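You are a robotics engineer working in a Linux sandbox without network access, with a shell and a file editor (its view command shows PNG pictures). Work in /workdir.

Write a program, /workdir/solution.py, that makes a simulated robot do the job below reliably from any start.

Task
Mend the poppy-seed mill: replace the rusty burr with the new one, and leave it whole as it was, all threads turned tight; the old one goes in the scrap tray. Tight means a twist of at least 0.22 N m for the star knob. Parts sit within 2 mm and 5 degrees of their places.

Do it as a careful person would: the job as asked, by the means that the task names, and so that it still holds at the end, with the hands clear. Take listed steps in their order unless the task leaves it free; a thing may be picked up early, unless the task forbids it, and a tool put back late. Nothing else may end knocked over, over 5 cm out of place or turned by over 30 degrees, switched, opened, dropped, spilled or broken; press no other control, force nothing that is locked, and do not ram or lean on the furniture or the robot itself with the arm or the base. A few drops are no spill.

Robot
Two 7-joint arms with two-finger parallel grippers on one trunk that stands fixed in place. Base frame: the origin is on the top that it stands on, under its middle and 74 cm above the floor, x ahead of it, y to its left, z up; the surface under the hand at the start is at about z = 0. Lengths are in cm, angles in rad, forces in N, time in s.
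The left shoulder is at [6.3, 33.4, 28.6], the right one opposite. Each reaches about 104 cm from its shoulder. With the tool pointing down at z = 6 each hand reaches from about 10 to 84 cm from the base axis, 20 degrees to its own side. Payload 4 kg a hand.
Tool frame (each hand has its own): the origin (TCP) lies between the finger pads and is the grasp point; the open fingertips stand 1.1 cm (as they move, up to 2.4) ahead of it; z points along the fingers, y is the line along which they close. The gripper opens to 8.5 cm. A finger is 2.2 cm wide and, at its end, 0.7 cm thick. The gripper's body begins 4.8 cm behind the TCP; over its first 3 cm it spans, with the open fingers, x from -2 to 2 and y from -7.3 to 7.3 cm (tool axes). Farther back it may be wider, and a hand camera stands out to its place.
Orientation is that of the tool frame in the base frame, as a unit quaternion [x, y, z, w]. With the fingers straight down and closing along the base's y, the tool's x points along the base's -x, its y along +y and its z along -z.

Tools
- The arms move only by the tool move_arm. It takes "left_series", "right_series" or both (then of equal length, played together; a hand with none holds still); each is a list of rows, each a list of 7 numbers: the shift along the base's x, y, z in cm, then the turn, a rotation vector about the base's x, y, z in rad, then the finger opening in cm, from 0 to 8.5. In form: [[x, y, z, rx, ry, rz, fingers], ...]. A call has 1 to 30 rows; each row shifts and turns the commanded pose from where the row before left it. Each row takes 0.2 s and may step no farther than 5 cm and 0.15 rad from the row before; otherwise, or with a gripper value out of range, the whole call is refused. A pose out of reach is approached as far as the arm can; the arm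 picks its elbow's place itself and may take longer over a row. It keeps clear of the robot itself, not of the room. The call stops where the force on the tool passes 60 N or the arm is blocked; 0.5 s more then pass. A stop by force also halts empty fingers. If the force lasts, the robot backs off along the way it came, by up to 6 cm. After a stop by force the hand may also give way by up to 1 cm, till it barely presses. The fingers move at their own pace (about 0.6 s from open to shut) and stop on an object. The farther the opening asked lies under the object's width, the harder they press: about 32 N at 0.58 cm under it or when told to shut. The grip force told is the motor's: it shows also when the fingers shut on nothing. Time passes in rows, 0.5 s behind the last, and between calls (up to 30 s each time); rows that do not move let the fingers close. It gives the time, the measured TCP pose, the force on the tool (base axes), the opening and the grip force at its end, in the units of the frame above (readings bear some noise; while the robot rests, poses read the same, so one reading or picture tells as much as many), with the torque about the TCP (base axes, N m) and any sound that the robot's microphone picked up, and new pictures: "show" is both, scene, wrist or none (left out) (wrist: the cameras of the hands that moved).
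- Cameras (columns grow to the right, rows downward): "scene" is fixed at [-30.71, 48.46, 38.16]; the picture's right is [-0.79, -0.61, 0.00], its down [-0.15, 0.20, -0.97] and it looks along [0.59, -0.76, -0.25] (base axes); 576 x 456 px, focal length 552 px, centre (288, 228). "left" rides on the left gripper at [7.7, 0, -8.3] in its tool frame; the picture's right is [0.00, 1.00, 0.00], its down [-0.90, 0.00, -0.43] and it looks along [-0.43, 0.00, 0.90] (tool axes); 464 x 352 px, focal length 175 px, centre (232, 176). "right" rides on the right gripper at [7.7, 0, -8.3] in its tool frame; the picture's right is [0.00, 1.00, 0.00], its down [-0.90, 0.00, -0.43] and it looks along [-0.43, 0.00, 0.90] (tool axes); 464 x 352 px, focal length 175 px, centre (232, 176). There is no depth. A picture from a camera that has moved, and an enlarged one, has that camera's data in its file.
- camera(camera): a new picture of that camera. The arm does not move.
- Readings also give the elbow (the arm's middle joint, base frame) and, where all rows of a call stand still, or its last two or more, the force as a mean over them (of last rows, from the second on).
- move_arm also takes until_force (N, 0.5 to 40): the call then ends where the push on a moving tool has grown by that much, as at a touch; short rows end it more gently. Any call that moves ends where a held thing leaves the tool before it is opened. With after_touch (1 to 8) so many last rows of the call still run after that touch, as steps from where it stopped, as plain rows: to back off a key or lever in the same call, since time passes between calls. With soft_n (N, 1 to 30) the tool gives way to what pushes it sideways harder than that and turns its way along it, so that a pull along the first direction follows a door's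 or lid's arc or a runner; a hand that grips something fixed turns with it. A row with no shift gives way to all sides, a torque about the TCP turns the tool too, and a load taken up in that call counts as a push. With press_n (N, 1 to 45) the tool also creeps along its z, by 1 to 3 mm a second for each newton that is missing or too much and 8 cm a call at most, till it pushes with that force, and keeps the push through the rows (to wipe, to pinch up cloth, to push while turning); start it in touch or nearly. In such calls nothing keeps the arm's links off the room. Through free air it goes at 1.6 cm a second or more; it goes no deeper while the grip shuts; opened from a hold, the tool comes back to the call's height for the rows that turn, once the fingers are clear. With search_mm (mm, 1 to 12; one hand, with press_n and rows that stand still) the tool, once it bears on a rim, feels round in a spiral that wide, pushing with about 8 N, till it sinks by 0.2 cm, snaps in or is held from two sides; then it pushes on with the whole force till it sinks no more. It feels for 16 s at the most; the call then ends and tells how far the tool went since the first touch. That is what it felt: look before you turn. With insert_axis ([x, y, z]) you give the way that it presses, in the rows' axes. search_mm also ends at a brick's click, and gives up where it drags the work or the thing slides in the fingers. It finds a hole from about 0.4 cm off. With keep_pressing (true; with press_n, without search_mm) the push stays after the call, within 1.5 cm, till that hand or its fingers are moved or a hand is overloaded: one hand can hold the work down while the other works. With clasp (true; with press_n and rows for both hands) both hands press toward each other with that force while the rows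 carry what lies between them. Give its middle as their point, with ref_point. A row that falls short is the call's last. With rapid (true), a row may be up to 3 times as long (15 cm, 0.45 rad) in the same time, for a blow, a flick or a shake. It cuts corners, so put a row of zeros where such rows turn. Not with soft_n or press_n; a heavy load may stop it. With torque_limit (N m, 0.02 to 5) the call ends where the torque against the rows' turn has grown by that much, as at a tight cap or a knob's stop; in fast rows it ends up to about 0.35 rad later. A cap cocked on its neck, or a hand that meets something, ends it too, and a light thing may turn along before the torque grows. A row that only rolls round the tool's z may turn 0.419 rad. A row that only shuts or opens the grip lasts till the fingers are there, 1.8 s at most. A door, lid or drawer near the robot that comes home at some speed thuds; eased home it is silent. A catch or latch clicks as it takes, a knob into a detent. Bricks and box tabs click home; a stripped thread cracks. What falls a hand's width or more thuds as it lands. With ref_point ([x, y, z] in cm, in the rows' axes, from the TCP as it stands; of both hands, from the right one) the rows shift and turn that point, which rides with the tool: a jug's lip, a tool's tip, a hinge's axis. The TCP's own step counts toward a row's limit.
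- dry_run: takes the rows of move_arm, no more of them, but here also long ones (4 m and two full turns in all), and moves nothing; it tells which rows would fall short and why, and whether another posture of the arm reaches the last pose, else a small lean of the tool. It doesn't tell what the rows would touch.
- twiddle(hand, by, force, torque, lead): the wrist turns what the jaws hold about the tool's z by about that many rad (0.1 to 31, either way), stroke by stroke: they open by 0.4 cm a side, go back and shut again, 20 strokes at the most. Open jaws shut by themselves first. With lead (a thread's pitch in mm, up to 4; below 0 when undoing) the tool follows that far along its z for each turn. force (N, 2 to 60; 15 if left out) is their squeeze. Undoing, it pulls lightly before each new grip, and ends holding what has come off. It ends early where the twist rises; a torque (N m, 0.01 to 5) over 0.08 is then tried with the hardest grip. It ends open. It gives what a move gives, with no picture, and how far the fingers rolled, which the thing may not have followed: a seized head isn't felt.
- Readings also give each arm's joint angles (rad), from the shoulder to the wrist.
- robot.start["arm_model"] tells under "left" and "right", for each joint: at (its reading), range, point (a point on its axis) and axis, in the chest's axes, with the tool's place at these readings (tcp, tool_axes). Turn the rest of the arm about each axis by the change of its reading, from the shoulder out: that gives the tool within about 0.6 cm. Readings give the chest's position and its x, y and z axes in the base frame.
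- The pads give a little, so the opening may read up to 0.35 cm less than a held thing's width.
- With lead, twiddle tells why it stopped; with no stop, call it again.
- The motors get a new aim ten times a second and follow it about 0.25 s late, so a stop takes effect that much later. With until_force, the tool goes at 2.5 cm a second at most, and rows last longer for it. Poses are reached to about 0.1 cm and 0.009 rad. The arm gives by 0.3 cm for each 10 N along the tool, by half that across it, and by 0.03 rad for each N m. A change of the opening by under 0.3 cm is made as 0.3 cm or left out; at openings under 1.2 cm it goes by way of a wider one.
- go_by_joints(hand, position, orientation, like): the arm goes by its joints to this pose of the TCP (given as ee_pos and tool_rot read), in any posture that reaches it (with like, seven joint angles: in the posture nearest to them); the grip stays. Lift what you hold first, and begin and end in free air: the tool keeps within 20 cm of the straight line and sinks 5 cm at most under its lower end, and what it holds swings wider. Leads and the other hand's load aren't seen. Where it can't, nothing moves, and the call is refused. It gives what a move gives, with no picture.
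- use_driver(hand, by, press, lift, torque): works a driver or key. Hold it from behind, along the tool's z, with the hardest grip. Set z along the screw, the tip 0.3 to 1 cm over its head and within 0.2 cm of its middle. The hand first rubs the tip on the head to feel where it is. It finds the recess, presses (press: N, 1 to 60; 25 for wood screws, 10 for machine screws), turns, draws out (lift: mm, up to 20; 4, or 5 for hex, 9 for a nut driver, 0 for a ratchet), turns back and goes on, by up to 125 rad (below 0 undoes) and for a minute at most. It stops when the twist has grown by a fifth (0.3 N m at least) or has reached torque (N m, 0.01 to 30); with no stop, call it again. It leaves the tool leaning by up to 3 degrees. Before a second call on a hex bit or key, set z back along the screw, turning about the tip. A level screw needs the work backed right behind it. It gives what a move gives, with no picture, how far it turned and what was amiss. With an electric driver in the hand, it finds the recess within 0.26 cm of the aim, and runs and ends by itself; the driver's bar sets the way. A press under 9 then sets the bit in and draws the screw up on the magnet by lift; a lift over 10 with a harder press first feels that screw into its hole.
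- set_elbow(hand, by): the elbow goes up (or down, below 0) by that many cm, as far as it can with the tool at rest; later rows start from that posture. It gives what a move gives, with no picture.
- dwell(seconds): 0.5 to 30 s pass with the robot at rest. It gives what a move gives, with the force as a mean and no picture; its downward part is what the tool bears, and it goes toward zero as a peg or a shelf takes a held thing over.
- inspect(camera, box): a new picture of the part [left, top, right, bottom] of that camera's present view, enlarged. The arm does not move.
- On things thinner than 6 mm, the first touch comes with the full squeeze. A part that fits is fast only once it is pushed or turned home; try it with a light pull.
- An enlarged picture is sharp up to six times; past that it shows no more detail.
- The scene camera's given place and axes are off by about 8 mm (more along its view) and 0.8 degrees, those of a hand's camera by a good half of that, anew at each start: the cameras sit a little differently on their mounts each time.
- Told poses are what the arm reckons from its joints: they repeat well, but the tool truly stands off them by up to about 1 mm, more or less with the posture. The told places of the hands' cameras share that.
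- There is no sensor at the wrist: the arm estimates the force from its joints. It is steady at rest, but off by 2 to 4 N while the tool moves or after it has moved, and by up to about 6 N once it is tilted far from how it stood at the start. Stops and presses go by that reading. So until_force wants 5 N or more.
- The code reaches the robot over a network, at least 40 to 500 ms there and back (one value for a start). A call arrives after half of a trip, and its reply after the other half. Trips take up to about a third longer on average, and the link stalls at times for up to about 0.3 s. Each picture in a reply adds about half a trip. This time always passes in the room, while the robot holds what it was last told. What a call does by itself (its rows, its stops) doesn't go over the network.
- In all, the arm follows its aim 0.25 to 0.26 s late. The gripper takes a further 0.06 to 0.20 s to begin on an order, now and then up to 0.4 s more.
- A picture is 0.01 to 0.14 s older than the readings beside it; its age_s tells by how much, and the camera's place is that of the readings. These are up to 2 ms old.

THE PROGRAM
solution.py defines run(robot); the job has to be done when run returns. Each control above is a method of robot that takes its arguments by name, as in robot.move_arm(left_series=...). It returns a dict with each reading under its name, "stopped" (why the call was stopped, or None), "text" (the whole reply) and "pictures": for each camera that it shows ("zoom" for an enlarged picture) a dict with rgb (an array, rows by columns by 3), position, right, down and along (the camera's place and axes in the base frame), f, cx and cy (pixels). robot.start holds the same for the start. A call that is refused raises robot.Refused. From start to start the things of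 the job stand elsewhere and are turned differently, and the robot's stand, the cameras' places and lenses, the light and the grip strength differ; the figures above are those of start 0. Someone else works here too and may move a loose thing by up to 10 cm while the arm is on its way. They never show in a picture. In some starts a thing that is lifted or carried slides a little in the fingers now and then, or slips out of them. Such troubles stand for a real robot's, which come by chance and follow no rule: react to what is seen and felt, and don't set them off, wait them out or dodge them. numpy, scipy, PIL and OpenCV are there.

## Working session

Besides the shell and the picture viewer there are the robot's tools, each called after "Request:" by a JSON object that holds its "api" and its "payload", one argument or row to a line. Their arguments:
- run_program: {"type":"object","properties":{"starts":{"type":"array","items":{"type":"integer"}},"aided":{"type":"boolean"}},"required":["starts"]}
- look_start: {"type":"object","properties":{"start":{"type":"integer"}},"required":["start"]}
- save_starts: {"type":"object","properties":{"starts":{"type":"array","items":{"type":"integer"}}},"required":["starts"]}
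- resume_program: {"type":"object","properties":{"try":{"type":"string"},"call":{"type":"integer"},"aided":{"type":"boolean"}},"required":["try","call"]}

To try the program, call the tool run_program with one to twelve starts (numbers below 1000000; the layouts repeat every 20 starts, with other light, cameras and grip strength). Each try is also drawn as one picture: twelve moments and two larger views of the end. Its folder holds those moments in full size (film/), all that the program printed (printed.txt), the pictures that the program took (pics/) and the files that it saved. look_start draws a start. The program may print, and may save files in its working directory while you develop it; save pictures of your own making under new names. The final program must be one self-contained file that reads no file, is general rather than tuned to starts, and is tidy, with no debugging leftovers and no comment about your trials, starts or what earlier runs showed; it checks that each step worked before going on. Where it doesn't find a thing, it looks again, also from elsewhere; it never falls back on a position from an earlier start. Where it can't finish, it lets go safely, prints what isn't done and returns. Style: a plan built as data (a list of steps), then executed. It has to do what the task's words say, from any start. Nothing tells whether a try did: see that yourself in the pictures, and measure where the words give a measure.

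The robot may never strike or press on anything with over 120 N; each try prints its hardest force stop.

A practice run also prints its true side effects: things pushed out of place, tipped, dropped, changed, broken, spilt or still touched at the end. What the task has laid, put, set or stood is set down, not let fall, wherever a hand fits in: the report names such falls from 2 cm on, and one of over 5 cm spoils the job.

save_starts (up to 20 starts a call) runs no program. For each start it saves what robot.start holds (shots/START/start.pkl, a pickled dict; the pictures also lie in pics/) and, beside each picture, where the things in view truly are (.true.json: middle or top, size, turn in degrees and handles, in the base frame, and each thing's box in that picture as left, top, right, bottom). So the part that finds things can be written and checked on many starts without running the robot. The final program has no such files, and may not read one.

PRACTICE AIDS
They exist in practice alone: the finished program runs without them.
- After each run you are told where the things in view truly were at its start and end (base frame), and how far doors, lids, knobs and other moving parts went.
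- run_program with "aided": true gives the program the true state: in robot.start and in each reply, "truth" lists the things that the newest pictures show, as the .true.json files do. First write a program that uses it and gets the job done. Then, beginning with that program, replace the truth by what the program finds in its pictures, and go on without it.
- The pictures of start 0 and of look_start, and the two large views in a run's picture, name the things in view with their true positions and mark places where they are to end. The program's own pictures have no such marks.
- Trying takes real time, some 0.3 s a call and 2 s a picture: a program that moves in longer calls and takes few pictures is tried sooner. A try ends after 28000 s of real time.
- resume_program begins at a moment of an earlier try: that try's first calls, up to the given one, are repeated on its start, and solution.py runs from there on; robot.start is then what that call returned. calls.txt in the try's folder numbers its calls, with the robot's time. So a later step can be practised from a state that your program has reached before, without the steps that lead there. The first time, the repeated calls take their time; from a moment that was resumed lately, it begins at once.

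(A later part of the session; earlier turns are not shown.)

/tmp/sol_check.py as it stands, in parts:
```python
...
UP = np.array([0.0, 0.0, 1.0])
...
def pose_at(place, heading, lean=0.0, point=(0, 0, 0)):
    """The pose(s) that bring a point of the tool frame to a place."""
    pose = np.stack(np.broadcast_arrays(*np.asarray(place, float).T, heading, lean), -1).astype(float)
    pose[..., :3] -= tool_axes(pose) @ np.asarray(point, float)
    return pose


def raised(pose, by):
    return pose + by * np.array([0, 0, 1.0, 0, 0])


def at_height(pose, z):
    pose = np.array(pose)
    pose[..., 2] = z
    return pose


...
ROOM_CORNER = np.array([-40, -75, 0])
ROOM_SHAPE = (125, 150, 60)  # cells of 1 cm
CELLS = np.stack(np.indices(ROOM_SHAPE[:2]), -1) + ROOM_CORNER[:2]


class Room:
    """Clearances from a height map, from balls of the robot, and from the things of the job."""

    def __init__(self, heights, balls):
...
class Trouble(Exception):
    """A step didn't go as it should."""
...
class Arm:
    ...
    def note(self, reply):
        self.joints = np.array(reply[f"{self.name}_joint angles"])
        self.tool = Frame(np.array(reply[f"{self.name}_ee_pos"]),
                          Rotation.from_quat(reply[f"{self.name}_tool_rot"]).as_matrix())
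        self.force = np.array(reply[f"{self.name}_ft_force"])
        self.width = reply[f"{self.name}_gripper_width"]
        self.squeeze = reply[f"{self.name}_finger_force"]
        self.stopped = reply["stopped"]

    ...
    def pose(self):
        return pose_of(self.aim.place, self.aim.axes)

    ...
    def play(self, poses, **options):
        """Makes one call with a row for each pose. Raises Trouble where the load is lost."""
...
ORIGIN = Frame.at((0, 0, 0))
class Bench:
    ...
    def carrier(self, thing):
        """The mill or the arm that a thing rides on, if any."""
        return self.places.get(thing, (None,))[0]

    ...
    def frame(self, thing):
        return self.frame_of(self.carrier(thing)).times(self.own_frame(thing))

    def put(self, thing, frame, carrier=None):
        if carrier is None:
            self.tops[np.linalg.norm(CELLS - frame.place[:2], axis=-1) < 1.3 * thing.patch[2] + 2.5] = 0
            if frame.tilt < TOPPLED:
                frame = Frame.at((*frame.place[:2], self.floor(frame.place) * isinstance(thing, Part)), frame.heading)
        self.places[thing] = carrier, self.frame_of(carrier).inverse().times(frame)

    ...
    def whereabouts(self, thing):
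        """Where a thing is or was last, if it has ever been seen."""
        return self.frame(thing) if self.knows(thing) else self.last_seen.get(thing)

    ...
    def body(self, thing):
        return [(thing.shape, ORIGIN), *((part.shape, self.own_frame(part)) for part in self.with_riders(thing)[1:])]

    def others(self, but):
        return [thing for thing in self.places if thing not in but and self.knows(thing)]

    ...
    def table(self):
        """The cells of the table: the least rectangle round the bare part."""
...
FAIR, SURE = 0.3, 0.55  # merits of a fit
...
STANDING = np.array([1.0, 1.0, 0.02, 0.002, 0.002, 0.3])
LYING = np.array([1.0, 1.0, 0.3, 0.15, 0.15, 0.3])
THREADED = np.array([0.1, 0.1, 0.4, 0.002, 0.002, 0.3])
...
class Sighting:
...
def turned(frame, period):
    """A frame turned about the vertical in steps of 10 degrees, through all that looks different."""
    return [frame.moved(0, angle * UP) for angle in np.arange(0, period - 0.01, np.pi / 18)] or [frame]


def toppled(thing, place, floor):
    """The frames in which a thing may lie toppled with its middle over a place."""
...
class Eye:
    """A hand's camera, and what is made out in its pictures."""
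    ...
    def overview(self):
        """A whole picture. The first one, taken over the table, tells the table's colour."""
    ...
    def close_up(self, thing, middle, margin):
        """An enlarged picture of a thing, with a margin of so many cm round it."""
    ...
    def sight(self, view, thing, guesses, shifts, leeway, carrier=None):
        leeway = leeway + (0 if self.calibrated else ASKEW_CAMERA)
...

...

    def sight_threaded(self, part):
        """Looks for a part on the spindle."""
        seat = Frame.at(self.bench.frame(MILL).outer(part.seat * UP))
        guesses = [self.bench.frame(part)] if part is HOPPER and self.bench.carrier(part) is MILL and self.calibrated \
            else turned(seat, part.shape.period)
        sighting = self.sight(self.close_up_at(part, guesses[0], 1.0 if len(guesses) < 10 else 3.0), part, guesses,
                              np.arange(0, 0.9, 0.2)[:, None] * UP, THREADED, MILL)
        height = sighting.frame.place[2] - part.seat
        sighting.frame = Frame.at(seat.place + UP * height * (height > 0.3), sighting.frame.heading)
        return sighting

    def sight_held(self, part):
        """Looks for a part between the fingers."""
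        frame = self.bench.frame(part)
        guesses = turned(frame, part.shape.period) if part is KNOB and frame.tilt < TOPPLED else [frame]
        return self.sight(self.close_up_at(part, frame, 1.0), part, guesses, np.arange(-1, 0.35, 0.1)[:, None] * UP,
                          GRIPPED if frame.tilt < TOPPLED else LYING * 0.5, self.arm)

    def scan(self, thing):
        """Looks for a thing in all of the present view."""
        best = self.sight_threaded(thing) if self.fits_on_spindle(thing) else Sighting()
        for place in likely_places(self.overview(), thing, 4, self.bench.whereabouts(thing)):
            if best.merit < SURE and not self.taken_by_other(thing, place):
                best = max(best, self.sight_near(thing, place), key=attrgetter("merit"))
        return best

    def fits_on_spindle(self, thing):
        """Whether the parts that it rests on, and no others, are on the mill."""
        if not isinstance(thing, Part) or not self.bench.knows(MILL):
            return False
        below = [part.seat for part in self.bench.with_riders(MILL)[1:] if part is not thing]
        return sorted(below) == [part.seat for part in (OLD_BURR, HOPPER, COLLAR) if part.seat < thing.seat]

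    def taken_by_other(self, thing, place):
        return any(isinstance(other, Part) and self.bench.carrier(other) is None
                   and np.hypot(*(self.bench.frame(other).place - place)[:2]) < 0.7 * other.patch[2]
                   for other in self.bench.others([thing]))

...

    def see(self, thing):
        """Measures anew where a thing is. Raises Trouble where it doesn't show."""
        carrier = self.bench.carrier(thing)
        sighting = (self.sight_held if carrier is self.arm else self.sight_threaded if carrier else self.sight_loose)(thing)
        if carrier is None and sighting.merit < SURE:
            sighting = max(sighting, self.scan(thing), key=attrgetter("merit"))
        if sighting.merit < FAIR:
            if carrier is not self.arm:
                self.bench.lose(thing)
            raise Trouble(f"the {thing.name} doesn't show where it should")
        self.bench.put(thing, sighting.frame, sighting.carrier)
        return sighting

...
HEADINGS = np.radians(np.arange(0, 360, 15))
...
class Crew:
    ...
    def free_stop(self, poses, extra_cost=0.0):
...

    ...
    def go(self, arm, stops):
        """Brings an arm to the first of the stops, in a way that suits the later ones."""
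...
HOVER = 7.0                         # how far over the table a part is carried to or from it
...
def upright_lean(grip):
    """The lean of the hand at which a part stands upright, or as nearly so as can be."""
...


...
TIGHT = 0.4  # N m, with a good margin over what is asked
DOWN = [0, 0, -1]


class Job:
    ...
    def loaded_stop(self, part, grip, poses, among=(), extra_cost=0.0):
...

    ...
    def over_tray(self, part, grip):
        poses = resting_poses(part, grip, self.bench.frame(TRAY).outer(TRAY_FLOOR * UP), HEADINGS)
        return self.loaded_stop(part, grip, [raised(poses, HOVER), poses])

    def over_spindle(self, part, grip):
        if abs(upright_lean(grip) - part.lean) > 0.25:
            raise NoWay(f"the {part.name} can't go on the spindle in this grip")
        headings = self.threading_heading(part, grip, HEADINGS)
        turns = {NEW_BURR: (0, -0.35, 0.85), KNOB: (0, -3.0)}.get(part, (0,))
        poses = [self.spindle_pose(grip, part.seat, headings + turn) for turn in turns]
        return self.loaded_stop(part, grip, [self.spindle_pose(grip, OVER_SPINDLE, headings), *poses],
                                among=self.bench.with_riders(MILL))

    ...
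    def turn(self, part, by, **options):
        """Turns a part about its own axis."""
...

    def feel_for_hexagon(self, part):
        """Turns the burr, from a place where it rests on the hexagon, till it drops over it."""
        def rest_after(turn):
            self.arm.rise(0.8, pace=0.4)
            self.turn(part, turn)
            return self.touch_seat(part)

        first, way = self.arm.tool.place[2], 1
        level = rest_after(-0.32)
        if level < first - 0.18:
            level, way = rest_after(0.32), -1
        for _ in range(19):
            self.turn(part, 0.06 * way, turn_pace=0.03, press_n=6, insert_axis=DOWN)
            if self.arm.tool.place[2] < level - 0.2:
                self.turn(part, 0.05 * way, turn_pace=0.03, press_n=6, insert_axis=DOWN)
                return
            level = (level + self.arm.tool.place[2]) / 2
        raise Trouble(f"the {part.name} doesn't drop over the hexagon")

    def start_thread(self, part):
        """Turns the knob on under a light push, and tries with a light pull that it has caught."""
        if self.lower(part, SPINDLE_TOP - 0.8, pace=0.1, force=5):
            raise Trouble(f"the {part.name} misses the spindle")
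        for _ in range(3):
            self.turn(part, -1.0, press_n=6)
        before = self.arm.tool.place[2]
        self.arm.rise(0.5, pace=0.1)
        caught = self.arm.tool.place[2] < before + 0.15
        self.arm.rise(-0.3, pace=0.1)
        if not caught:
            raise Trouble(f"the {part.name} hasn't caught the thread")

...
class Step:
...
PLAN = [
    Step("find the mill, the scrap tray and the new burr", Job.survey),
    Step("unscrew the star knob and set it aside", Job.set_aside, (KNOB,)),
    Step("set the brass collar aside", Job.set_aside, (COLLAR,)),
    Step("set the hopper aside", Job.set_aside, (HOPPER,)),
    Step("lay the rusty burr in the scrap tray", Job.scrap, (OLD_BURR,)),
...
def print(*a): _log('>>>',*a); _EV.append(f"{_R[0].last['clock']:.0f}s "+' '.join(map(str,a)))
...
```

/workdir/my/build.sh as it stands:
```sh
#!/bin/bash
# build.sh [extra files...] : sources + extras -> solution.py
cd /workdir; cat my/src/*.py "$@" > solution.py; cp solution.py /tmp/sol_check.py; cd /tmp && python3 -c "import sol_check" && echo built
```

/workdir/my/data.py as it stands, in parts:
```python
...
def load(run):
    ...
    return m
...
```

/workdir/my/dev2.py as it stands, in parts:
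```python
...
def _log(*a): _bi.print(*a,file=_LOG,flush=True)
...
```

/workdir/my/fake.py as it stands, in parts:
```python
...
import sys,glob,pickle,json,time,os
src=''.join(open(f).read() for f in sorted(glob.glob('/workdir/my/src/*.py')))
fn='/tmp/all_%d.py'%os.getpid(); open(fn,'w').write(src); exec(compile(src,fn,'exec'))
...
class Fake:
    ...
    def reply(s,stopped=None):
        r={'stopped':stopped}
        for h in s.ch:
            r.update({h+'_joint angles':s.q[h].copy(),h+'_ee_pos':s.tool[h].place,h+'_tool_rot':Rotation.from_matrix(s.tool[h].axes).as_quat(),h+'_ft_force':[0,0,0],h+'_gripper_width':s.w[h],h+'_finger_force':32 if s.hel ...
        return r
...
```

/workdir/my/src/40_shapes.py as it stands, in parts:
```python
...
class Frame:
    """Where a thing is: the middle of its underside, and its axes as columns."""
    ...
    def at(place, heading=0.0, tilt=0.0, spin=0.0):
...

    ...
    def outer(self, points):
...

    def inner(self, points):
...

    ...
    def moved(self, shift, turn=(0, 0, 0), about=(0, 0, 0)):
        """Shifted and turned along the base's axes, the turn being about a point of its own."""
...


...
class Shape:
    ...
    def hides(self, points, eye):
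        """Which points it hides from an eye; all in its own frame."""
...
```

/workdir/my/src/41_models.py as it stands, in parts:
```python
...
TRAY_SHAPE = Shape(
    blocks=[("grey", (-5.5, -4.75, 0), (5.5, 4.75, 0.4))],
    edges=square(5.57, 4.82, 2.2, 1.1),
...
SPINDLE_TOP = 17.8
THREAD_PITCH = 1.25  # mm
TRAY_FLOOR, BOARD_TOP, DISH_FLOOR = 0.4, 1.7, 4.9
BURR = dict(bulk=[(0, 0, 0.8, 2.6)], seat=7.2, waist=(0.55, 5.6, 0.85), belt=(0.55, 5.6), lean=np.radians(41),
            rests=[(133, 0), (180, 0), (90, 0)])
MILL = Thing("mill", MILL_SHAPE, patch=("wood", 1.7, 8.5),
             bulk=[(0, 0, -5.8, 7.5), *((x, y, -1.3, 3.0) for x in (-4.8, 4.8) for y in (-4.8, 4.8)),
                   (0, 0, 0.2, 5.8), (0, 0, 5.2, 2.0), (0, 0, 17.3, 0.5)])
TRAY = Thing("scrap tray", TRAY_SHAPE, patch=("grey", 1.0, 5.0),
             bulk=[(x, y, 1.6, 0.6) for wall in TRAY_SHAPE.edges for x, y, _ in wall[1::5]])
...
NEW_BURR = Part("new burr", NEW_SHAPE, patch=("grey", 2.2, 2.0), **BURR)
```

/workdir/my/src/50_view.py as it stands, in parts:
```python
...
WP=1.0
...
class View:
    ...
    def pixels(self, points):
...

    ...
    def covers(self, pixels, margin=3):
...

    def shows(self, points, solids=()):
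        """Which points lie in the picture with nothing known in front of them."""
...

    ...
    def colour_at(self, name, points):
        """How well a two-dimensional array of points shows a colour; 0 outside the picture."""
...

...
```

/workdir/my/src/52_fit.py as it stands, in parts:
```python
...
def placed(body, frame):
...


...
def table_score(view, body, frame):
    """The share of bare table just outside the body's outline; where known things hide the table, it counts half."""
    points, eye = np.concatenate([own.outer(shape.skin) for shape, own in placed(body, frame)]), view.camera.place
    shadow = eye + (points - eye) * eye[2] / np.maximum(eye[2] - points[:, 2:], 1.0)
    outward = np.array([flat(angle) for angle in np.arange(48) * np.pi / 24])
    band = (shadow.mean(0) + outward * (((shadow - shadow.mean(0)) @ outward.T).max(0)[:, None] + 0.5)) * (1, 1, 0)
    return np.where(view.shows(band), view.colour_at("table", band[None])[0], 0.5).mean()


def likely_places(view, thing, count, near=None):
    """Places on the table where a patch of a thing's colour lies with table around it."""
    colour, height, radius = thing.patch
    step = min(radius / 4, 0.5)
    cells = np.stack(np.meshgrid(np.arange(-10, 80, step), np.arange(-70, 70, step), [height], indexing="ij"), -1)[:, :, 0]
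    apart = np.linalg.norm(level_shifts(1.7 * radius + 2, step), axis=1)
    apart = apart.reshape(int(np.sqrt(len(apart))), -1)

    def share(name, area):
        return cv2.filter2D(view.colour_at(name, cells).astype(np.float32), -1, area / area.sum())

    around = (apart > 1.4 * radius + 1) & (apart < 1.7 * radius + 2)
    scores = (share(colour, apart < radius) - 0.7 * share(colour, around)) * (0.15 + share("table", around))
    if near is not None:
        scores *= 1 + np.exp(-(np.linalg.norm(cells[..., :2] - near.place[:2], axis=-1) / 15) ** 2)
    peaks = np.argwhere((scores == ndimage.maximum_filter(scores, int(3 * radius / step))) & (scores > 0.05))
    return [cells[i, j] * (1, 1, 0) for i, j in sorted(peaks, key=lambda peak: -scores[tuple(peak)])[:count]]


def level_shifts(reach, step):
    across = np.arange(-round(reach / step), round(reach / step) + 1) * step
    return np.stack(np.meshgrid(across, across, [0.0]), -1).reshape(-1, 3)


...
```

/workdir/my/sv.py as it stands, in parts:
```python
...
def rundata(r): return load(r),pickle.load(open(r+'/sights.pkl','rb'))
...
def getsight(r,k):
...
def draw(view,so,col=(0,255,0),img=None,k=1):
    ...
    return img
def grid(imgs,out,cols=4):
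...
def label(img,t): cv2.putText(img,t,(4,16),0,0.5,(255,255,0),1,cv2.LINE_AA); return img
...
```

```bash
cd /workdir; cat > my/ed.py <<'E'
def sub(f,a,b):
    import glob
    p=glob.glob('/workdir/my/src/'+f+'*')[0]; s=open(p).read(); assert s.count(a)==1,(f,a,s.count(a)); open(p,'w').write(s.replace(a,b))
def between(f,a,b,new):
    import glob
    p=glob.glob('/workdir/my/src/'+f+'*')[0]; s=open(p).read(); assert s.count(a)==1,(f,a,s.count(a)); i=s.index(a); j=s.index(b,i+len(a)) if b else len(s)
    open(p,'w').write(s[:i]+new+s[j:])
E
python3 - <<'E'
import sys; sys.path.insert(0,'/workdir/my'); from ed import *
sub('50','WP=1.0\n',''); sub('50',' ** WP','')
sub('41','''    blocks=[("grey", (-5.5, -4.75, 0), (5.5, 4.75, 0.4))],''','''    blocks=[("grey", (-5.3, -4.6, 0), (5.3, 4.6, 0.4)),
            *(("grey", (x - 0.1, -4.0, 0), (x + 0.1, 4.0, 2.1)) for x in (-5.4, 5.4)),
            *(("grey", (-4.8, y - 0.1, 0), (4.8, y + 0.1, 2.1)) for y in (-4.65, 4.65))],''')
sub('52','''    return np.where(view.shows(band), view.colour_at("table", band[None])[0], 0.5).mean()''','''    hidden = view.covers(view.pixels(band)) & ~view.shows(band)
    return np.where(hidden, 0.6, view.colour_at("table", band[None])[0]).mean()''')
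sub('52','where known things hide the table, it counts half.','where known things hide the table, it counts in part.')
between('52','def likely_places','def level_shifts','''def likely_places(view, thing, near=None):
    """Places where a patch of a thing's colour lies with table around it, the likeliest first."""
    colour, height, radius = thing.patch
    step = min(radius / 4, 0.5)
    cells = np.stack(np.meshgrid(np.arange(-10, 80, step), np.arange(-70, 70, step), [height], indexing="ij"), -1)[:, :, 0]
    apart = np.linalg.norm(level_shifts(1.7 * radius + 2, step), axis=1)
    apart = apart.reshape(int(np.sqrt(len(apart))), -1)

    def share(name, area):
        return cv2.filter2D(view.colour_at(name, cells).astype(np.float32), -1, area / area.sum(),
                            borderType=cv2.BORDER_CONSTANT)

    around = (apart > 1.4 * radius + 1) & (apart < 1.7 * radius + 2)
    scores = (share(colour, apart < radius) - 0.7 * share(colour, around)) * (0.15 + share("table", around))
    if near is not None:
        scores *= 1 + np.exp(-(np.linalg.norm(cells[..., :2] - near.place[:2], axis=-1) / 15) ** 2)
    peaks = np.argwhere((scores == ndimage.maximum_filter(scores, int(3 * radius / step))) & (scores > 0.05))
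    return [cells[i, j] * (1, 1, 0) for i, j in sorted(peaks, key=lambda peak: -scores[tuple(peak)])]


''')
between('56','    def sight_threaded','    def sight_held','''    def sight_threaded(self, part):
        """Looks for a part on the spindle."""
        seat = Frame.at(self.bench.frame(MILL).outer(part.seat * UP))
        view = self.close_up(part, seat.outer(part.shape.middle * UP), 1.0 + np.hypot(*part.shape.middle[:2]))
        sighting = self.sight(view, part, turned(seat, part.shape.period), np.arange(0, 0.9, 0.2)[:, None] * UP,
                              THREADED, MILL)
        height = sighting.frame.place[2] - part.seat
        sighting.frame = Frame.at(seat.place + UP * height * (height > 0.3 and self.calibrated), sighting.frame.heading)
        return sighting

''')
between('56','    def scan(','    def fits_on_spindle','''    def scan(self, thing):
        """Looks for a thing in all of the present view."""
        best = self.sight_threaded(thing) if self.fits_on_spindle(thing) else Sighting()
        view = self.overview()
        places = likely_places(view, thing, self.bench.whereabouts(thing))
        for place in [place for place in places if self.may_lie_at(thing, place, view)][:4]:
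            if best.merit < SURE:
                best = max(best, self.sight_near(thing, place), key=attrgetter("merit"))
        return best

''')
between('56','    def taken_by_other','    def see(','''    def may_lie_at(self, thing, place, view):
        """Whether a place is on the table, and taken neither by another part nor by the sight of the hand itself."""
        hand, tool = view.blockers[0]
        return (self.bench.table()[cell_of(place)]
                and not hand.hides(tool.inner(place[None]), tool.inner(view.camera.place))[0]
                and not any(isinstance(other, Part) and self.bench.carrier(other) is None
                            and np.hypot(*(self.bench.frame(other).place - place)[:2]) < 0.7 * other.patch[2]
                            for other in self.bench.others([thing])))

    def sight_near(self, thing, place):
        """Looks for a thing, standing or toppled, round a place where its colour showed."""
        _, height, radius = thing.patch
        reach = 0.8 + 0.4 * radius
        view = self.close_up(thing, place + height * UP, reach + 1)
        shifts = level_shifts(reach, reach / 12)
        heading = (self.bench.whereabouts(thing) or ORIGIN).heading - thing.shape.period / 2
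        sightings = [Sighting()]
        for floor in (0.0, TRAY_FLOOR, BOARD_TOP, DISH_FLOOR) if thing.rests else (0.0,):
            spot = place + floor * (view.camera.place - place - height * UP) / (view.camera.place[2] - height)
            if floor == self.bench.floor(spot) or not thing.rests:
                rough = self.sight(view, thing, turned(Frame.at(spot, heading), thing.shape.period), shifts, STANDING)
                guesses = turned(rough.frame.moved(0, (heading - rough.frame.heading) * UP), thing.shape.period)
                sightings += [rough, self.sight(view, thing, guesses, level_shifts(0.2, 0.1), STANDING)]
                if thing.rests and sightings[-1].merit < 0.75:
                    sightings.append(self.sight(view, thing, toppled(thing, spot, floor), shifts, LYING))
                    sightings[-1].merit *= 0.85
        for sighting in sightings[1:]:
            sighting.merit *= min(1.0, 1.5 * table_score(view, self.bench.body(thing), sighting.frame))
        return max(sightings, key=attrgetter("merit"))

''')
sub('56','''        if carrier is None and sighting.merit < SURE:
            sighting = max(sighting, self.scan(thing), key=attrgetter("merit"))
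''','''        if carrier is None and sighting.merit < SURE and (elsewhere := self.scan(thing)).merit > SURE:
            sighting = elsewhere
''')
sub('20','''CELLS = np.stack(np.indices(ROOM_SHAPE[:2]), -1) + ROOM_CORNER[:2]
''','''CELLS = np.stack(np.indices(ROOM_SHAPE[:2]), -1) + ROOM_CORNER[:2]


def cell_of(place):
    return tuple(np.round(place - ROOM_CORNER)[:2].astype(int))
''')
sub('42','''        self.force = np.array(reply[f"{self.name}_ft_force"])
''','''        self.twist = reply[f"{self.name}_ft_torque"][2]
''')
sub('60','''        return self.loaded_stop(part, grip, [raised(poses, HOVER), poses])

''','''        lookouts = pose_at(self.bench.frame(TRAY).place, HEADINGS, upright_lean(grip), PAST_THE_LOAD)
        return self.loaded_stop(part, grip, [lookouts, at_height(poses, lookouts[:, 2]), poses])

''')
sub('60','''DOWN = [0, 0, -1]
''','''DOWN = [0, 0, -1]
PAST_THE_LOAD = (2, 0, 20)  # a point of the tool frame that the hand's camera sees beside what the hand holds
''')
sub('60','{NEW_BURR: (0, -0.35, 0.85)','{NEW_BURR: (0, -0.45, 0.95)')
between('60','        for _ in range(19):','    def start_thread','''        levels, twist = [level], self.arm.twist
        for _ in range(19):
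            self.turn(part, 0.06 * way, turn_pace=0.03, press_n=6, insert_axis=DOWN)
            dropped, binds = self.arm.tool.place[2] < max(levels[-3:]) - 0.2, abs(self.arm.twist - twist) > 0.7
            if dropped or binds:
                self.turn(part, way * (-HEXAGON_PLAY if binds else 0.75 * HEXAGON_PLAY), turn_pace=0.03, press_n=6,
                          insert_axis=DOWN)
                return
            levels.append(self.arm.tool.place[2])
        raise Trouble(f"the {part.name} doesn't drop over the hexagon")

''')
sub('60','"""Turns the burr, from a place where it rests on the hexagon, till it drops over it."""','"""Turns the burr, from where it rests on the hexagon, till it drops over it, and on to the middle of its play."""')
sub('41','THREAD_PITCH = 1.25  # mm\n','THREAD_PITCH = 1.25  # mm\nHEXAGON_PLAY = 0.15  # how far a burr turns either way on its seat\n')
E
sed -i "s/h+'_ft_force':\[0,0,0\]/h+'_ft_torque':[0,0,0]/" my/fake.py
cat >> my/dev2.py <<'E'
_near=Eye.sight_near
def _n(self,thing,place):
    r=_near(self,thing,place); _log(f"    NEAR {thing.name} {np.round(place[:2],1).tolist()} -> {r.merit:.2f}"+(f" {np.round(r.frame.place,1).tolist()} tilt {np.degrees(r.frame.tilt):.0f}" if r.frame else '')); return r
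Eye.sight_near=_n
E
cat > /tmp/x.py <<'E'
PLAN[1:]=[]
def _scan_all(self):
    for arm in sorted(self.crew.arms, key=lambda arm: abs(arm.pose[1])):
        swing = np.linspace(-0.6, 0.6, 5)
        poses = pose_at((24, 21 * arm.side, 38), swing - arm.side * np.pi / 2, 0.26)
        self.crew.go(arm, [self.crew.free_stop(poses, 2 * abs(swing))])
    for eye in self.eyes.values(): eye.overview()
    for thing in (MILL,TRAY,NEW_BURR):
        best=Sighting()
        for eye in self.eyes.values():
            _log('EYE',eye.arm.name,thing.name); view=eye.overview()
            for place in [p for p in likely_places(view,thing) if eye.may_lie_at(thing,p,view)][:4]:
                best=max(best,eye.sight_near(thing,place),key=attrgetter('merit'))
        self.bench.put(thing,best.frame)
PLAN[0]=Step('scan',_scan_all)
E
my/build.sh my/dev2.py /tmp/x.py; OMP_NUM_THREADS=1 python3 my/fake.py 0 10 | cut -c1-300
```

```text
built
0 sim 714 cpu 21 gbj 0 margin 0.07 ('left', 6, 714) [('cal', 'l', 4), ('star k', 41, 2), ('brass ', 49, 3), ('hopper', 41, 14)] ['The mill is mended.']
10 sim 731 cpu 18 gbj 1 margin 0.22 ('left', 6, 727) [('cal', 'l', 4), ('star k', 40, 19), ('brass ', 40, 27), ('hopper', 51, 27)] ['The mill is mended.']
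```

Request:
{"api": "run_program", "payload": {
  "starts": [206,207,208,209,211,212,213,214,215,216,217,218],
  "aided": true
}}

```text
start 206: the program ran to its end; ended at 42 s after 30 calls; force stops 0; side effects: none; picture: runs/017_start206/film.png
truly, at the start (base frame, cm): poppy-seed mill base middle [20.7, -1.2, 8.9], turned -86.0 degrees; new burr middle [29.6, -17.1, 1.4], turned -82.0 degrees; hopper with crank middle [22.3, -3.3, 13.0], turned -51.0 degrees; brass collar middle [20.7, -1.2, 16.4], turned -86.0 degrees; star knob middle [20.7, -1.2, 18.2], turned -86.0 degrees; rusty burr middle [20.7, -1.2, 8.6], turned -86.0 degrees; scrap top [18.5, 22.4, 0.4], turned -101.0 degrees; leaflet middle [52.0, -27.0, 13.3], turned -102.0 degrees; scrap tray middle [18.5, 22.4, 1.1], turned -101.0 degrees
truly, at the end (base frame, cm): poppy-seed mill base middle [20.7, -1.2, 8.9], turned -86.0 degrees; new burr middle [29.6, -17.1, 1.4], turned -82.0 degrees; hopper with crank middle [22.3, -3.3, 13.0], turned -51.0 degrees; brass collar middle [20.7, -1.2, 16.4], turned -86.0 degrees; star knob middle [20.7, -1.2, 18.2], turned -86.0 degrees; rusty burr middle [20.7, -1.2, 8.6], turned -86.0 degrees; scrap top [18.5, 22.4, 0.4], turned -101.0 degrees; scrap tray middle [18.5, 22.4, 1.1], turned -101.0 degrees; leaflet middle [52.0, -27.0, 13.3], turned -102.0 degrees; yellow airlock cap middle [25.5, 41.0, 0.7], turned -90.0 degrees; blue airlock cap middle [18.5, 41.0, 0.7], turned -90.0 degrees; red airlock cap middle [32.5, 41.0, 0.7], turned -90.0 degrees
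7s The mill is mended.

start 207: the program ran to its end; ended at 52 s after 31 calls; force stops 0; side effects: none; picture: runs/017_start207/film.png
truly, at the start (base frame, cm): poppy-seed mill base middle [31.7, -2.3, 8.9], turned -77.0 degrees; new burr middle [29.5, -20.5, 1.4], turned 101.0 degrees; hopper with crank middle [33.6, -4.1, 13.0], turned -42.0 degrees; brass collar middle [31.7, -2.3, 16.4], turned -77.0 degrees; star knob middle [31.7, -2.3, 18.2], turned -77.0 degrees; rusty burr middle [31.7, -2.3, 8.6], turned -77.0 degrees; scrap top [18.0, 15.6, 0.4], turned -112.0 degrees; leaflet middle [59.9, -28.0, 13.3], turned -94.0 degrees; scrap tray middle [18.0, 15.6, 1.1], turned -112.0 degrees
truly, at the end (base frame, cm): poppy-seed mill base middle [31.7, -2.3, 8.9], turned -77.0 degrees; new burr middle [29.5, -20.5, 1.4], turned 101.0 degrees; hopper with crank middle [33.6, -4.1, 13.0], turned -42.0 degrees; brass collar middle [31.7, -2.3, 16.4], turned -77.0 degrees; star knob middle [31.7, -2.3, 18.2], turned -77.0 degrees; rusty burr middle [31.7, -2.3, 8.6], turned -77.0 degrees; scrap top [18.0, 15.6, 0.4], turned -112.0 degrees; scrap tray middle [18.0, 15.6, 1.1], turned -112.0 degrees; blue airlock cap middle [23.5, 36.0, 0.7], turned -90.0 degrees; yellow airlock cap middle [30.5, 36.0, 0.7], turned -90.0 degrees; red airlock cap middle [37.5, 36.0, 0.7], turned -90.0 degrees; yellow bung middle [23.5, 43.0, 1.3], turned -90.0 degrees; red bung middle [30.5, 43.0, 1.3], turned -90.0 degrees; blue bung middle [37.5, 43.0, 1.3], turned -90.0 degrees
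7s The mill is mended.

start 208: the program ran to its end; ended at 61 s after 31 calls; force stops 0; side effects: none; picture: runs/017_start208/film.png
truly, at the start (base frame, cm): poppy-seed mill base middle [32.9, -3.7, 8.9], turned -85.0 degrees; new burr middle [17.5, -10.8, 1.4], turned -84.0 degrees; hopper with crank middle [34.6, -5.7, 13.0], turned -50.0 degrees; brass collar middle [32.9, -3.7, 16.4], turned -85.0 degrees; star knob middle [32.9, -3.7, 18.2], turned -85.0 degrees; rusty burr middle [32.9, -3.7, 8.6], turned -85.0 degrees; scrap top [11.3, 11.3, 0.4], turned -96.0 degrees; leaflet middle [55.7, -10.7, 13.3], turned -93.0 degrees
truly, at the end (base frame, cm): poppy-seed mill base middle [32.9, -3.7, 8.9], turned -85.0 degrees; new burr middle [17.5, -10.8, 1.4], turned -84.0 degrees; hopper with crank middle [34.6, -5.7, 13.0], turned -50.0 degrees; brass collar middle [32.9, -3.7, 16.4], turned -85.0 degrees; star knob middle [32.9, -3.7, 18.2], turned -85.0 degrees; rusty burr middle [32.9, -3.7, 8.6], turned -85.0 degrees; scrap top [11.3, 11.3, 0.4], turned -96.0 degrees; scrap tray middle [11.3, 11.3, 1.1], turned -96.0 degrees; leaflet middle [55.7, -10.7, 13.3], turned -93.0 degrees; yellow airlock cap middle [25.5, 46.0, 0.7], turned -90.0 degrees
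8s The mill is mended.

start 209: the program ran to its end; ended at 58 s after 33 calls; force stops 0; side effects: none; picture: runs/017_start209/film.png
truly, at the start (base frame, cm): poppy-seed mill base middle [20.2, -9.3, 8.9], turned -72.0 degrees; new burr middle [36.0, -22.6, 1.4], turned -21.0 degrees; hopper with crank middle [22.3, -10.9, 13.0], turned -37.0 degrees; brass collar middle [20.2, -9.3, 16.4], turned -72.0 degrees; star knob middle [20.2, -9.3, 18.2], turned -72.0 degrees; rusty burr middle [20.2, -9.3, 8.6], turned -72.0 degrees; scrap top [21.8, 12.1, 0.4], turned -69.0 degrees; leaflet middle [55.6, -21.8, 13.3], turned -83.0 degrees
truly, at the end (base frame, cm): poppy-seed mill base middle [20.2, -9.3, 8.9], turned -72.0 degrees; new burr middle [36.0, -22.6, 1.4], turned -21.0 degrees; hopper with crank middle [22.3, -10.9, 13.0], turned -37.0 degrees; brass collar middle [20.2, -9.3, 16.4], turned -72.0 degrees; star knob middle [20.2, -9.3, 18.2], turned -72.0 degrees; rusty burr middle [20.2, -9.3, 8.6], turned -72.0 degrees; scrap top [21.8, 12.1, 0.4], turned -69.0 degrees; blue airlock cap middle [23.5, 31.0, 0.7], turned -90.0 degrees; scrap tray middle [21.8, 12.1, 1.1], turned -69.0 degrees; yellow airlock cap middle [30.5, 31.0, 0.7], turned -90.0 degrees; yellow bung middle [23.5, 38.0, 1.3], turned -90.0 degrees; red airlock cap middle [37.5, 31.0, 0.7], turned -90.0 degrees; red bung middle [30.5, 38.0, 1.3], turned -90.0 degrees; blue bung middle [37.5, 38.0, 1.3], turned -90.0 degrees; leaflet middle [55.6, -21.8, 13.3], turned -83.0 degrees
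13s The mill is mended.

start 211: the program ran to its end; ended at 48 s after 31 calls; force stops 0; side effects: none; picture: runs/017_start211/film.png
truly, at the start (base frame, cm): poppy-seed mill base middle [17.0, 5.6, 8.9], turned -107.0 degrees; new burr middle [34.1, 9.9, 1.4], turned 158.0 degrees; hopper with crank middle [17.8, 3.2, 13.0], turned -72.0 degrees; star knob middle [17.0, 5.6, 18.2], turned -107.0 degrees; rusty burr middle [17.0, 5.6, 8.6], turned -107.0 degrees; scrap top [27.4, 28.3, 0.4], turned -90.0 degrees; leaflet middle [56.6, -20.4, 13.3], turned -101.0 degrees; red airlock cap middle [37.5, 46.0, 0.7], turned -90.0 degrees; yellow airlock cap middle [30.5, 46.0, 0.7], turned -90.0 degrees; blue bung middle [37.5, 53.0, 1.3], turned -90.0 degrees
truly, at the end (base frame, cm): poppy-seed mill base middle [17.0, 5.6, 8.9], turned -107.0 degrees; new burr middle [34.1, 9.9, 1.4], turned 158.0 degrees; hopper with crank middle [17.8, 3.2, 13.0], turned -72.0 degrees; brass collar middle [17.0, 5.6, 16.4], turned -107.0 degrees; star knob middle [17.0, 5.6, 18.2], turned -107.0 degrees; rusty burr middle [17.0, 5.6, 8.6], turned -107.0 degrees; scrap top [27.4, 28.3, 0.4], turned -90.0 degrees; scrap tray middle [27.4, 28.3, 1.1], turned -90.0 degrees; leaflet middle [56.6, -20.4, 13.3], turned -101.0 degrees; blue airlock cap middle [23.5, 46.0, 0.7], turned -90.0 degrees
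7s The mill is mended.

start 212: the program ran to its end; ended at 41 s after 27 calls; force stops 0; side effects: none; picture: runs/017_start212/film.png
truly, at the start (base frame, cm): poppy-seed mill base middle [20.2, 3.8, 8.9], turned 97.0 degrees; new burr middle [0.3, -14.2, 1.4], turned 123.0 degrees; hopper with crank middle [18.4, 5.7, 13.0], turned 132.0 degrees; brass collar middle [20.2, 3.8, 16.4], turned 97.0 degrees; star knob middle [20.2, 3.8, 18.2], turned 97.0 degrees; rusty burr middle [20.2, 3.8, 8.6], turned 97.0 degrees; scrap top [13.5, -22.9, 0.4], turned 123.0 degrees
truly, at the end (base frame, cm): poppy-seed mill base middle [20.2, 3.8, 8.9], turned 97.0 degrees; new burr middle [0.3, -14.2, 1.4], turned 123.0 degrees; hopper with crank middle [18.4, 5.7, 13.0], turned 132.0 degrees; brass collar middle [20.2, 3.8, 16.4], turned 97.0 degrees; star knob middle [20.2, 3.8, 18.2], turned 97.0 degrees; rusty burr middle [20.2, 3.8, 8.6], turned 97.0 degrees; scrap top [13.5, -22.9, 0.4], turned 123.0 degrees; scrap tray middle [13.5, -22.9, 1.1], turned 123.0 degrees; yellow airlock cap middle [35.7, -36.4, 0.7], turned 135.0 degrees; blue airlock cap middle [40.7, -31.5, 0.7], turned 135.0 degrees; red airlock cap middle [30.8, -41.4, 0.7], turned 135.0 degrees; red bung middle [40.7, -41.3, 1.3], turned 135.0 degrees
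8s The mill is mended.

start 213: the program ran to its end; ended at 58 s after 32 calls; force stops 0; side effects: none; picture: runs/017_start213/film.png
truly, at the start (base frame, cm): poppy-seed mill base middle [13.9, -12.3, 8.9], turned -103.0 degrees; new burr middle [30.0, -12.1, 1.4], turned 90.0 degrees; hopper with crank middle [14.9, -14.7, 13.0], turned -68.0 degrees; brass collar middle [13.9, -12.3, 16.4], turned -103.0 degrees; star knob middle [13.9, -12.3, 18.2], turned -103.0 degrees; scrap top [25.5, 7.4, 0.4], turned -66.0 degrees; leaflet middle [51.9, -28.7, 13.3], turned -84.0 degrees
truly, at the end (base frame, cm): poppy-seed mill base middle [13.9, -12.3, 8.9], turned -103.0 degrees; new burr middle [30.0, -12.1, 1.4], turned 90.0 degrees; hopper with crank middle [14.9, -14.7, 13.0], turned -68.0 degrees; brass collar middle [13.9, -12.3, 16.4], turned -103.0 degrees; star knob middle [13.9, -12.3, 18.2], turned -103.0 degrees; rusty burr middle [13.9, -12.3, 8.6], turned -103.0 degrees; scrap top [25.5, 7.4, 0.4], turned -66.0 degrees; yellow airlock cap middle [25.5, 26.0, 0.7], turned -90.0 degrees; blue airlock cap middle [18.5, 26.0, 0.7], turned -90.0 degrees; red bung middle [25.5, 33.0, 1.3], turned -90.0 degrees; red airlock cap middle [32.5, 26.0, 0.7], turned -90.0 degrees; yellow bung middle [18.5, 33.0, 1.3], turned -90.0 degrees; blue bung middle [32.5, 33.0, 1.3], turned -90.0 degrees; scrap tray middle [25.5, 7.4, 1.1], turned -66.0 degrees; leaflet middle [51.9, -28.7, 13.3], turned -84.0 degrees
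13s The mill is mended.

start 214: the program ran to its end; ended at 49 s after 30 calls; force stops 0; side effects: none; picture: runs/017_start214/film.png
truly, at the start (base frame, cm): poppy-seed mill base middle [25.5, 1.0, 8.9], turned -92.0 degrees; new burr middle [26.8, -16.5, 1.4], turned 82.0 degrees; hopper with crank middle [26.9, -1.2, 13.0], turned -57.0 degrees; brass collar middle [25.5, 1.0, 16.4], turned -92.0 degrees; star knob middle [25.5, 1.0, 18.2], turned -92.0 degrees; rusty burr middle [25.5, 1.0, 8.6], turned -92.0 degrees; scrap top [32.4, 17.5, 0.4], turned -88.0 degrees; leaflet middle [59.6, -11.7, 13.3], turned -91.0 degrees; scrap tray middle [32.4, 17.5, 1.1], turned -88.0 degrees
truly, at the end (base frame, cm): poppy-seed mill base middle [25.5, 1.0, 8.9], turned -92.0 degrees; new burr middle [26.8, -16.5, 1.4], turned 82.0 degrees; hopper with crank middle [26.9, -1.2, 13.0], turned -57.0 degrees; brass collar middle [25.5, 1.0, 16.4], turned -92.0 degrees; star knob middle [25.5, 1.0, 18.2], turned -92.0 degrees; rusty burr middle [25.5, 1.0, 8.6], turned -92.0 degrees; scrap top [32.4, 17.5, 0.4], turned -88.0 degrees; scrap tray middle [32.4, 17.5, 1.1], turned -88.0 degrees; yellow airlock cap middle [25.5, 41.0, 0.7], turned -90.0 degrees; blue airlock cap middle [18.5, 41.0, 0.7], turned -90.0 degrees; red airlock cap middle [32.5, 41.0, 0.7], turned -90.0 degrees
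8s The mill is mended.

start 215: the program ran to its end; ended at 48 s after 30 calls; force stops 0; side effects: none; picture: runs/017_start215/film.png
truly, at the start (base frame, cm): poppy-seed mill base middle [19.5, -5.6, 8.9], turned -120.0 degrees; new burr middle [41.4, -5.9, 1.4], turned -134.0 degrees; hopper with crank middle [19.7, -8.2, 13.0], turned -85.0 degrees; brass collar middle [19.5, -5.6, 16.4], turned -120.0 degrees; star knob middle [19.5, -5.6, 18.2], turned -120.0 degrees; rusty burr middle [19.4, -5.6, 8.6], turned -120.0 degrees; scrap top [23.1, 16.8, 0.4], turned -93.0 degrees; scrap tray middle [23.1, 16.8, 1.1], turned -93.0 degrees; red airlock cap middle [37.5, 36.0, 0.7], turned -90.0 degrees; leaflet middle [61.0, -24.1, 13.3], turned -103.0 degrees; yellow airlock cap middle [30.5, 36.0, 0.7], turned -90.0 degrees
truly, at the end (base frame, cm): poppy-seed mill base middle [19.5, -5.6, 8.9], turned -120.0 degrees; new burr middle [41.4, -5.9, 1.4], turned -134.0 degrees; hopper with crank middle [19.7, -8.2, 13.0], turned -85.0 degrees; brass collar middle [19.5, -5.6, 16.4], turned -120.0 degrees; star knob middle [19.5, -5.6, 18.2], turned -120.0 degrees; rusty burr middle [19.4, -5.6, 8.6], turned -120.0 degrees; scrap top [23.1, 16.8, 0.4], turned -93.0 degrees; scrap tray middle [23.1, 16.8, 1.1], turned -93.0 degrees; blue airlock cap middle [23.5, 36.0, 0.7], turned -90.0 degrees; yellow airlock cap middle [30.5, 36.0, 0.7], turned -90.0 degrees; red airlock cap middle [37.5, 36.0, 0.7], turned -90.0 degrees; yellow bung middle [23.5, 43.0, 1.3], turned -90.0 degrees; red bung middle [30.5, 43.0, 1.3], turned -90.0 degrees; blue bung middle [37.5, 43.0, 1.3], turned -90.0 degrees
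8s The mill is mended.

start 216: the program ran to its end; ended at 58 s after 31 calls; force stops 0; side effects: none; picture: runs/017_start216/film.png
truly, at the start (base frame, cm): poppy-seed mill base middle [32.4, -8.9, 8.9], turned -67.0 degrees; new burr middle [18.9, -27.6, 1.4], turned 171.0 degrees; hopper with crank middle [34.6, -10.3, 13.0], turned -32.0 degrees; brass collar middle [32.4, -8.9, 16.4], turned -67.0 degrees; star knob middle [32.4, -8.9, 18.2], turned -67.0 degrees; rusty burr middle [32.4, -8.9, 8.6], turned -67.0 degrees; scrap top [22.4, 11.4, 0.4], turned -74.0 degrees; leaflet middle [62.8, -23.9, 13.3], turned -82.0 degrees
truly, at the end (base frame, cm): poppy-seed mill base middle [32.4, -8.9, 8.9], turned -67.0 degrees; new burr middle [18.9, -27.6, 1.4], turned 171.0 degrees; hopper with crank middle [34.6, -10.3, 13.0], turned -32.0 degrees; brass collar middle [32.4, -8.9, 16.4], turned -67.0 degrees; star knob middle [32.4, -8.9, 18.2], turned -67.0 degrees; rusty burr middle [32.4, -8.9, 8.6], turned -67.0 degrees; scrap top [22.4, 11.4, 0.4], turned -74.0 degrees; blue airlock cap middle [23.5, 31.0, 0.7], turned -90.0 degrees; scrap tray middle [22.4, 11.4, 1.1], turned -74.0 degrees; yellow airlock cap middle [30.5, 31.0, 0.7], turned -90.0 degrees; yellow bung middle [23.5, 38.0, 1.3], turned -90.0 degrees; red airlock cap middle [37.5, 31.0, 0.7], turned -90.0 degrees; red bung middle [30.5, 38.0, 1.3], turned -90.0 degrees; blue bung middle [37.5, 38.0, 1.3], turned -90.0 degrees
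8s The mill is mended.

start 217: the program ran to its end; ended at 64 s after 32 calls; force stops 0; side effects: none; picture: runs/017_start217/film.png
truly, at the start (base frame, cm): poppy-seed mill base middle [26.9, -13.5, 8.9], turned -107.0 degrees; new burr middle [31.8, -31.4, 1.4], turned -63.0 degrees; hopper with crank middle [27.7, -16.0, 13.0], turned -72.0 degrees; brass collar middle [26.9, -13.5, 16.4], turned -107.0 degrees; star knob middle [26.9, -13.5, 18.2], turned -107.0 degrees; rusty burr middle [26.9, -13.5, 8.6], turned -107.0 degrees; scrap top [24.4, 9.5, 0.4], turned -59.0 degrees; leaflet middle [51.7, -25.8, 13.3], turned -80.0 degrees
truly, at the end (base frame, cm): poppy-seed mill base middle [26.9, -13.5, 8.9], turned -107.0 degrees; new burr middle [31.8, -31.4, 1.4], turned -63.0 degrees; hopper with crank middle [27.7, -16.0, 13.0], turned -72.0 degrees; brass collar middle [26.9, -13.5, 16.4], turned -107.0 degrees; star knob middle [26.9, -13.5, 18.2], turned -107.0 degrees; rusty burr middle [26.9, -13.5, 8.6], turned -107.0 degrees; scrap top [24.4, 9.5, 0.4], turned -59.0 degrees; yellow airlock cap middle [25.5, 26.0, 0.7], turned -90.0 degrees; blue airlock cap middle [18.5, 26.0, 0.7], turned -90.0 degrees; red bung middle [25.5, 33.0, 1.3], turned -90.0 degrees; red airlock cap middle [32.5, 26.0, 0.7], turned -90.0 degrees; yellow bung middle [18.5, 33.0, 1.3], turned -90.0 degrees; scrap tray middle [24.4, 9.5, 1.1], turned -59.0 degrees; blue bung middle [32.5, 33.0, 1.3], turned -90.0 degrees; leaflet middle [51.7, -25.8, 13.3], turned -80.0 degrees
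14s The mill is mended.

start 218: the program ran to its end; ended at 62 s after 32 calls; force stops 0; side effects: none; picture: runs/017_start218/film.png
truly, at the start (base frame, cm): poppy-seed mill base middle [23.6, -6.0, 8.9], turned -102.0 degrees; hopper with crank middle [24.7, -8.4, 13.0], turned -67.0 degrees; brass collar middle [23.6, -6.0, 16.4], turned -102.0 degrees; star knob middle [23.6, -6.0, 18.2], turned -102.0 degrees; rusty burr middle [23.6, -6.0, 8.6], turned -102.0 degrees; scrap top [20.0, 14.0, 0.4], turned -86.0 degrees; leaflet middle [47.0, -22.4, 13.3], turned -89.0 degrees; scrap tray middle [20.0, 14.0, 1.1], turned -86.0 degrees; red airlock cap middle [32.5, 36.0, 0.7], turned -90.0 degrees
truly, at the end (base frame, cm): poppy-seed mill base middle [23.6, -6.0, 8.9], turned -102.0 degrees; new burr middle [7.8, -16.7, 1.4], turned 138.0 degrees; hopper with crank middle [24.7, -8.4, 13.0], turned -67.0 degrees; brass collar middle [23.6, -6.0, 16.4], turned -102.0 degrees; star knob middle [23.6, -6.0, 18.2], turned -102.0 degrees; rusty burr middle [23.6, -6.0, 8.6], turned -102.0 degrees; scrap top [20.0, 14.0, 0.4], turned -86.0 degrees; leaflet middle [47.0, -22.4, 13.3], turned -89.0 degrees; scrap tray middle [20.0, 14.0, 1.1], turned -86.0 degrees; yellow airlock cap middle [25.5, 36.0, 0.7], turned -90.0 degrees; blue airlock cap middle [18.5, 36.0, 0.7], turned -90.0 degrees; red airlock cap middle [32.5, 36.0, 0.7], turned -90.0 degrees; red bung middle [25.5, 43.0, 1.3], turned -90.0 degrees; yellow bung middle [18.5, 43.0, 1.3], turned -90.0 degrees; blue bung middle [32.5, 43.0, 1.3], turned -90.0 degrees
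8s The mill is mended.
```

```bash
cd /workdir; cat > my/near.py <<'E'
import sys,re,pickle,numpy as np
TN={'mill':'poppy-seed mill base'}
for r in sys.argv[1:]:
    m=pickle.load(open(r+'/meta.pkl','rb')); T=m[-1]['known']; out=''
    for l in open(r+'/log.txt'):
        if l.startswith('EYE'): out+=(' | '+l.split()[-1] if 'left' in l else ' /')
        g=re.match(r'\s+NEAR (.*) \[(.*), (.*)\] -> (\S+)(?: \[(.*), (.*), (.*)\] tilt (\d+))?',l)
        if g:
            t=T.get(TN.get(g[1],g[1])); ok=t and g[5] and np.hypot(float(g[5])-t['centre'][0],float(g[6])-t['centre'][1])<2.2 and int(g[8])<10
            out+=f' *{g[4][1:]}' if ok else f' {g[4][1:]}'+(f'({float(g[5]):.0f},{float(g[6]):.0f},t{g[8]})' if float(g[4])>0.36 else '')
    print(r[-3:],out)
E
python3 my/near.py runs/017_*
```

```text
206  | mill *.73 .03 / *.75 .03 | tray *.95 .52(-2,-2,t0) .48(49,-10,t0) .29 / .53(-2,2,t0) .43(20,4,t0) .18 .33 | burr .15 .33 .27 .16 / *.83 .19 .51(18,7,t174) .18
207  | mill .15 *.81 .02 / *.73 .03 | tray *.96 .62(-1,-2,t1) .50(54,-11,t1) .00 / .58(-1,3,t0) *.81 .43(55,-12,t0) .20 | burr .19 .17 .20 .28 / *.69 .49(36,4,t134) .18 .28
208  | mill *.64 .15 .06 / *.78 .15 | tray *.77 .49(-2,-2,t0) .36 .42(76,40,t0) / .56(-1,0,t0) *.71 .42(6,-33,t0) .10 | burr *.69 .14 .69(47,33,t99) .21 / *.50 .00 .17 .33
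209  | mill .12 *.51 .04 .07 / *.75 .04 | tray *.91 .34 .39(6,33,t0) .34 / .61(-1,2,t0) *.96 .11 .27 | burr .15 .12 .09 .26 / *.70 .18 .31 .31
211  | mill *.69 .04 / *.79 .19 .04 | tray *.96 .49(-2,-1,t0) .06 .35 / .56(-1,1,t0) .21 .09 .13 | burr *.69 .19 .35 .26 / *.61 .20 .08 .21
212  | mill *.72 / *.84 | tray .58(-1,-2,t1) .00 .18 / *.82 .61(-1,2,t0) .00 .08 | burr *.63 .15 .49(19,-2,t99) .16 / *.70 .33 .28 .22
213  | mill .14 .08 *.46 / *.76 .04 | tray *.62 .65(-0,-1,t0) .42(6,34,t0) .40(53,-11,t0) / *.93 .48(-1,1,t0) .19 .11 | burr *.68 .25 .16 .11 / *.67 .15 .19 .21
214  | mill *.76 .03 / *.73 .04 | tray *.97 .45(-2,-1,t0) .40(54,5,t0) .24 / .52(-1,2,t0) .10 .42(33,11,t0) .00 | burr .54(42,36,t83) .34 .16 .32 / *.77 .29 .18 .14
215  | mill .16 *.81 .03 / *.75 | tray *.97 *.97 .44(-1,-2,t1) .38(4,36,t0) / .43(-2,2,t0) *.63 .46(18,-3,t0) .27 | burr *.68 .19 .33 .16 / *.69 .32 .26 .64(19,1,t135)
216  | mill .19 *.56 .04 / *.80 .05 | tray *.97 .39(-2,-2,t0) .36 .36 / *.86 .54(0,2,t0) .35 .00 | burr .19 .31 .14 .26 / *.69 .18 .32 .23
217  | mill .11 .06 *.41 / *.74 .02 | tray *.97 .44(-1,-2,t0) .42(6,33,t0) .42(51,-8,t1) / *.92 .62(-1,2,t0) .32 .00 | burr .10 .16 .23 .22 / *.67 .19 .21 .32
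218  | mill .17 .06 *.70 / *.77 .11 .05 | tray *.94 .41(-1,-1,t1) .28 .37(50,-6,t0) / .54(-1,1,t1) *.92 .02 .22 | burr .26 .17 .36 .20 / *.74 .23 .33 .54(22,-1,t136)
```

```bash
cd /workdir; cat > /tmp/t1.py <<'E'
import sys; sys.path.insert(0,'/workdir/my')
from sv import *
ims=[]
for r in sorted(glob.glob('runs/017_*')):
    m,S=rundata(r); T=m[-1]['known']
    for k,s in enumerate(S):
        if s['thing']=='new burr' and s['merit']>0.55 and np.hypot(*(s['frame'][0]-T['new burr']['centre'])[:2])>4:
            s,x,v,body=getsight(r,k); ims.append(label(draw(v,placed(body,Frame(*s['frame']))),f"{r[-3:]}:{k} {s['merit']:.2f} {np.round(s['frame'][0],1)}"))
print(len(ims)); grid(ims[:12],'/tmp/b.png',4)
E
python3 /tmp/t1.py
```

```text
7
```

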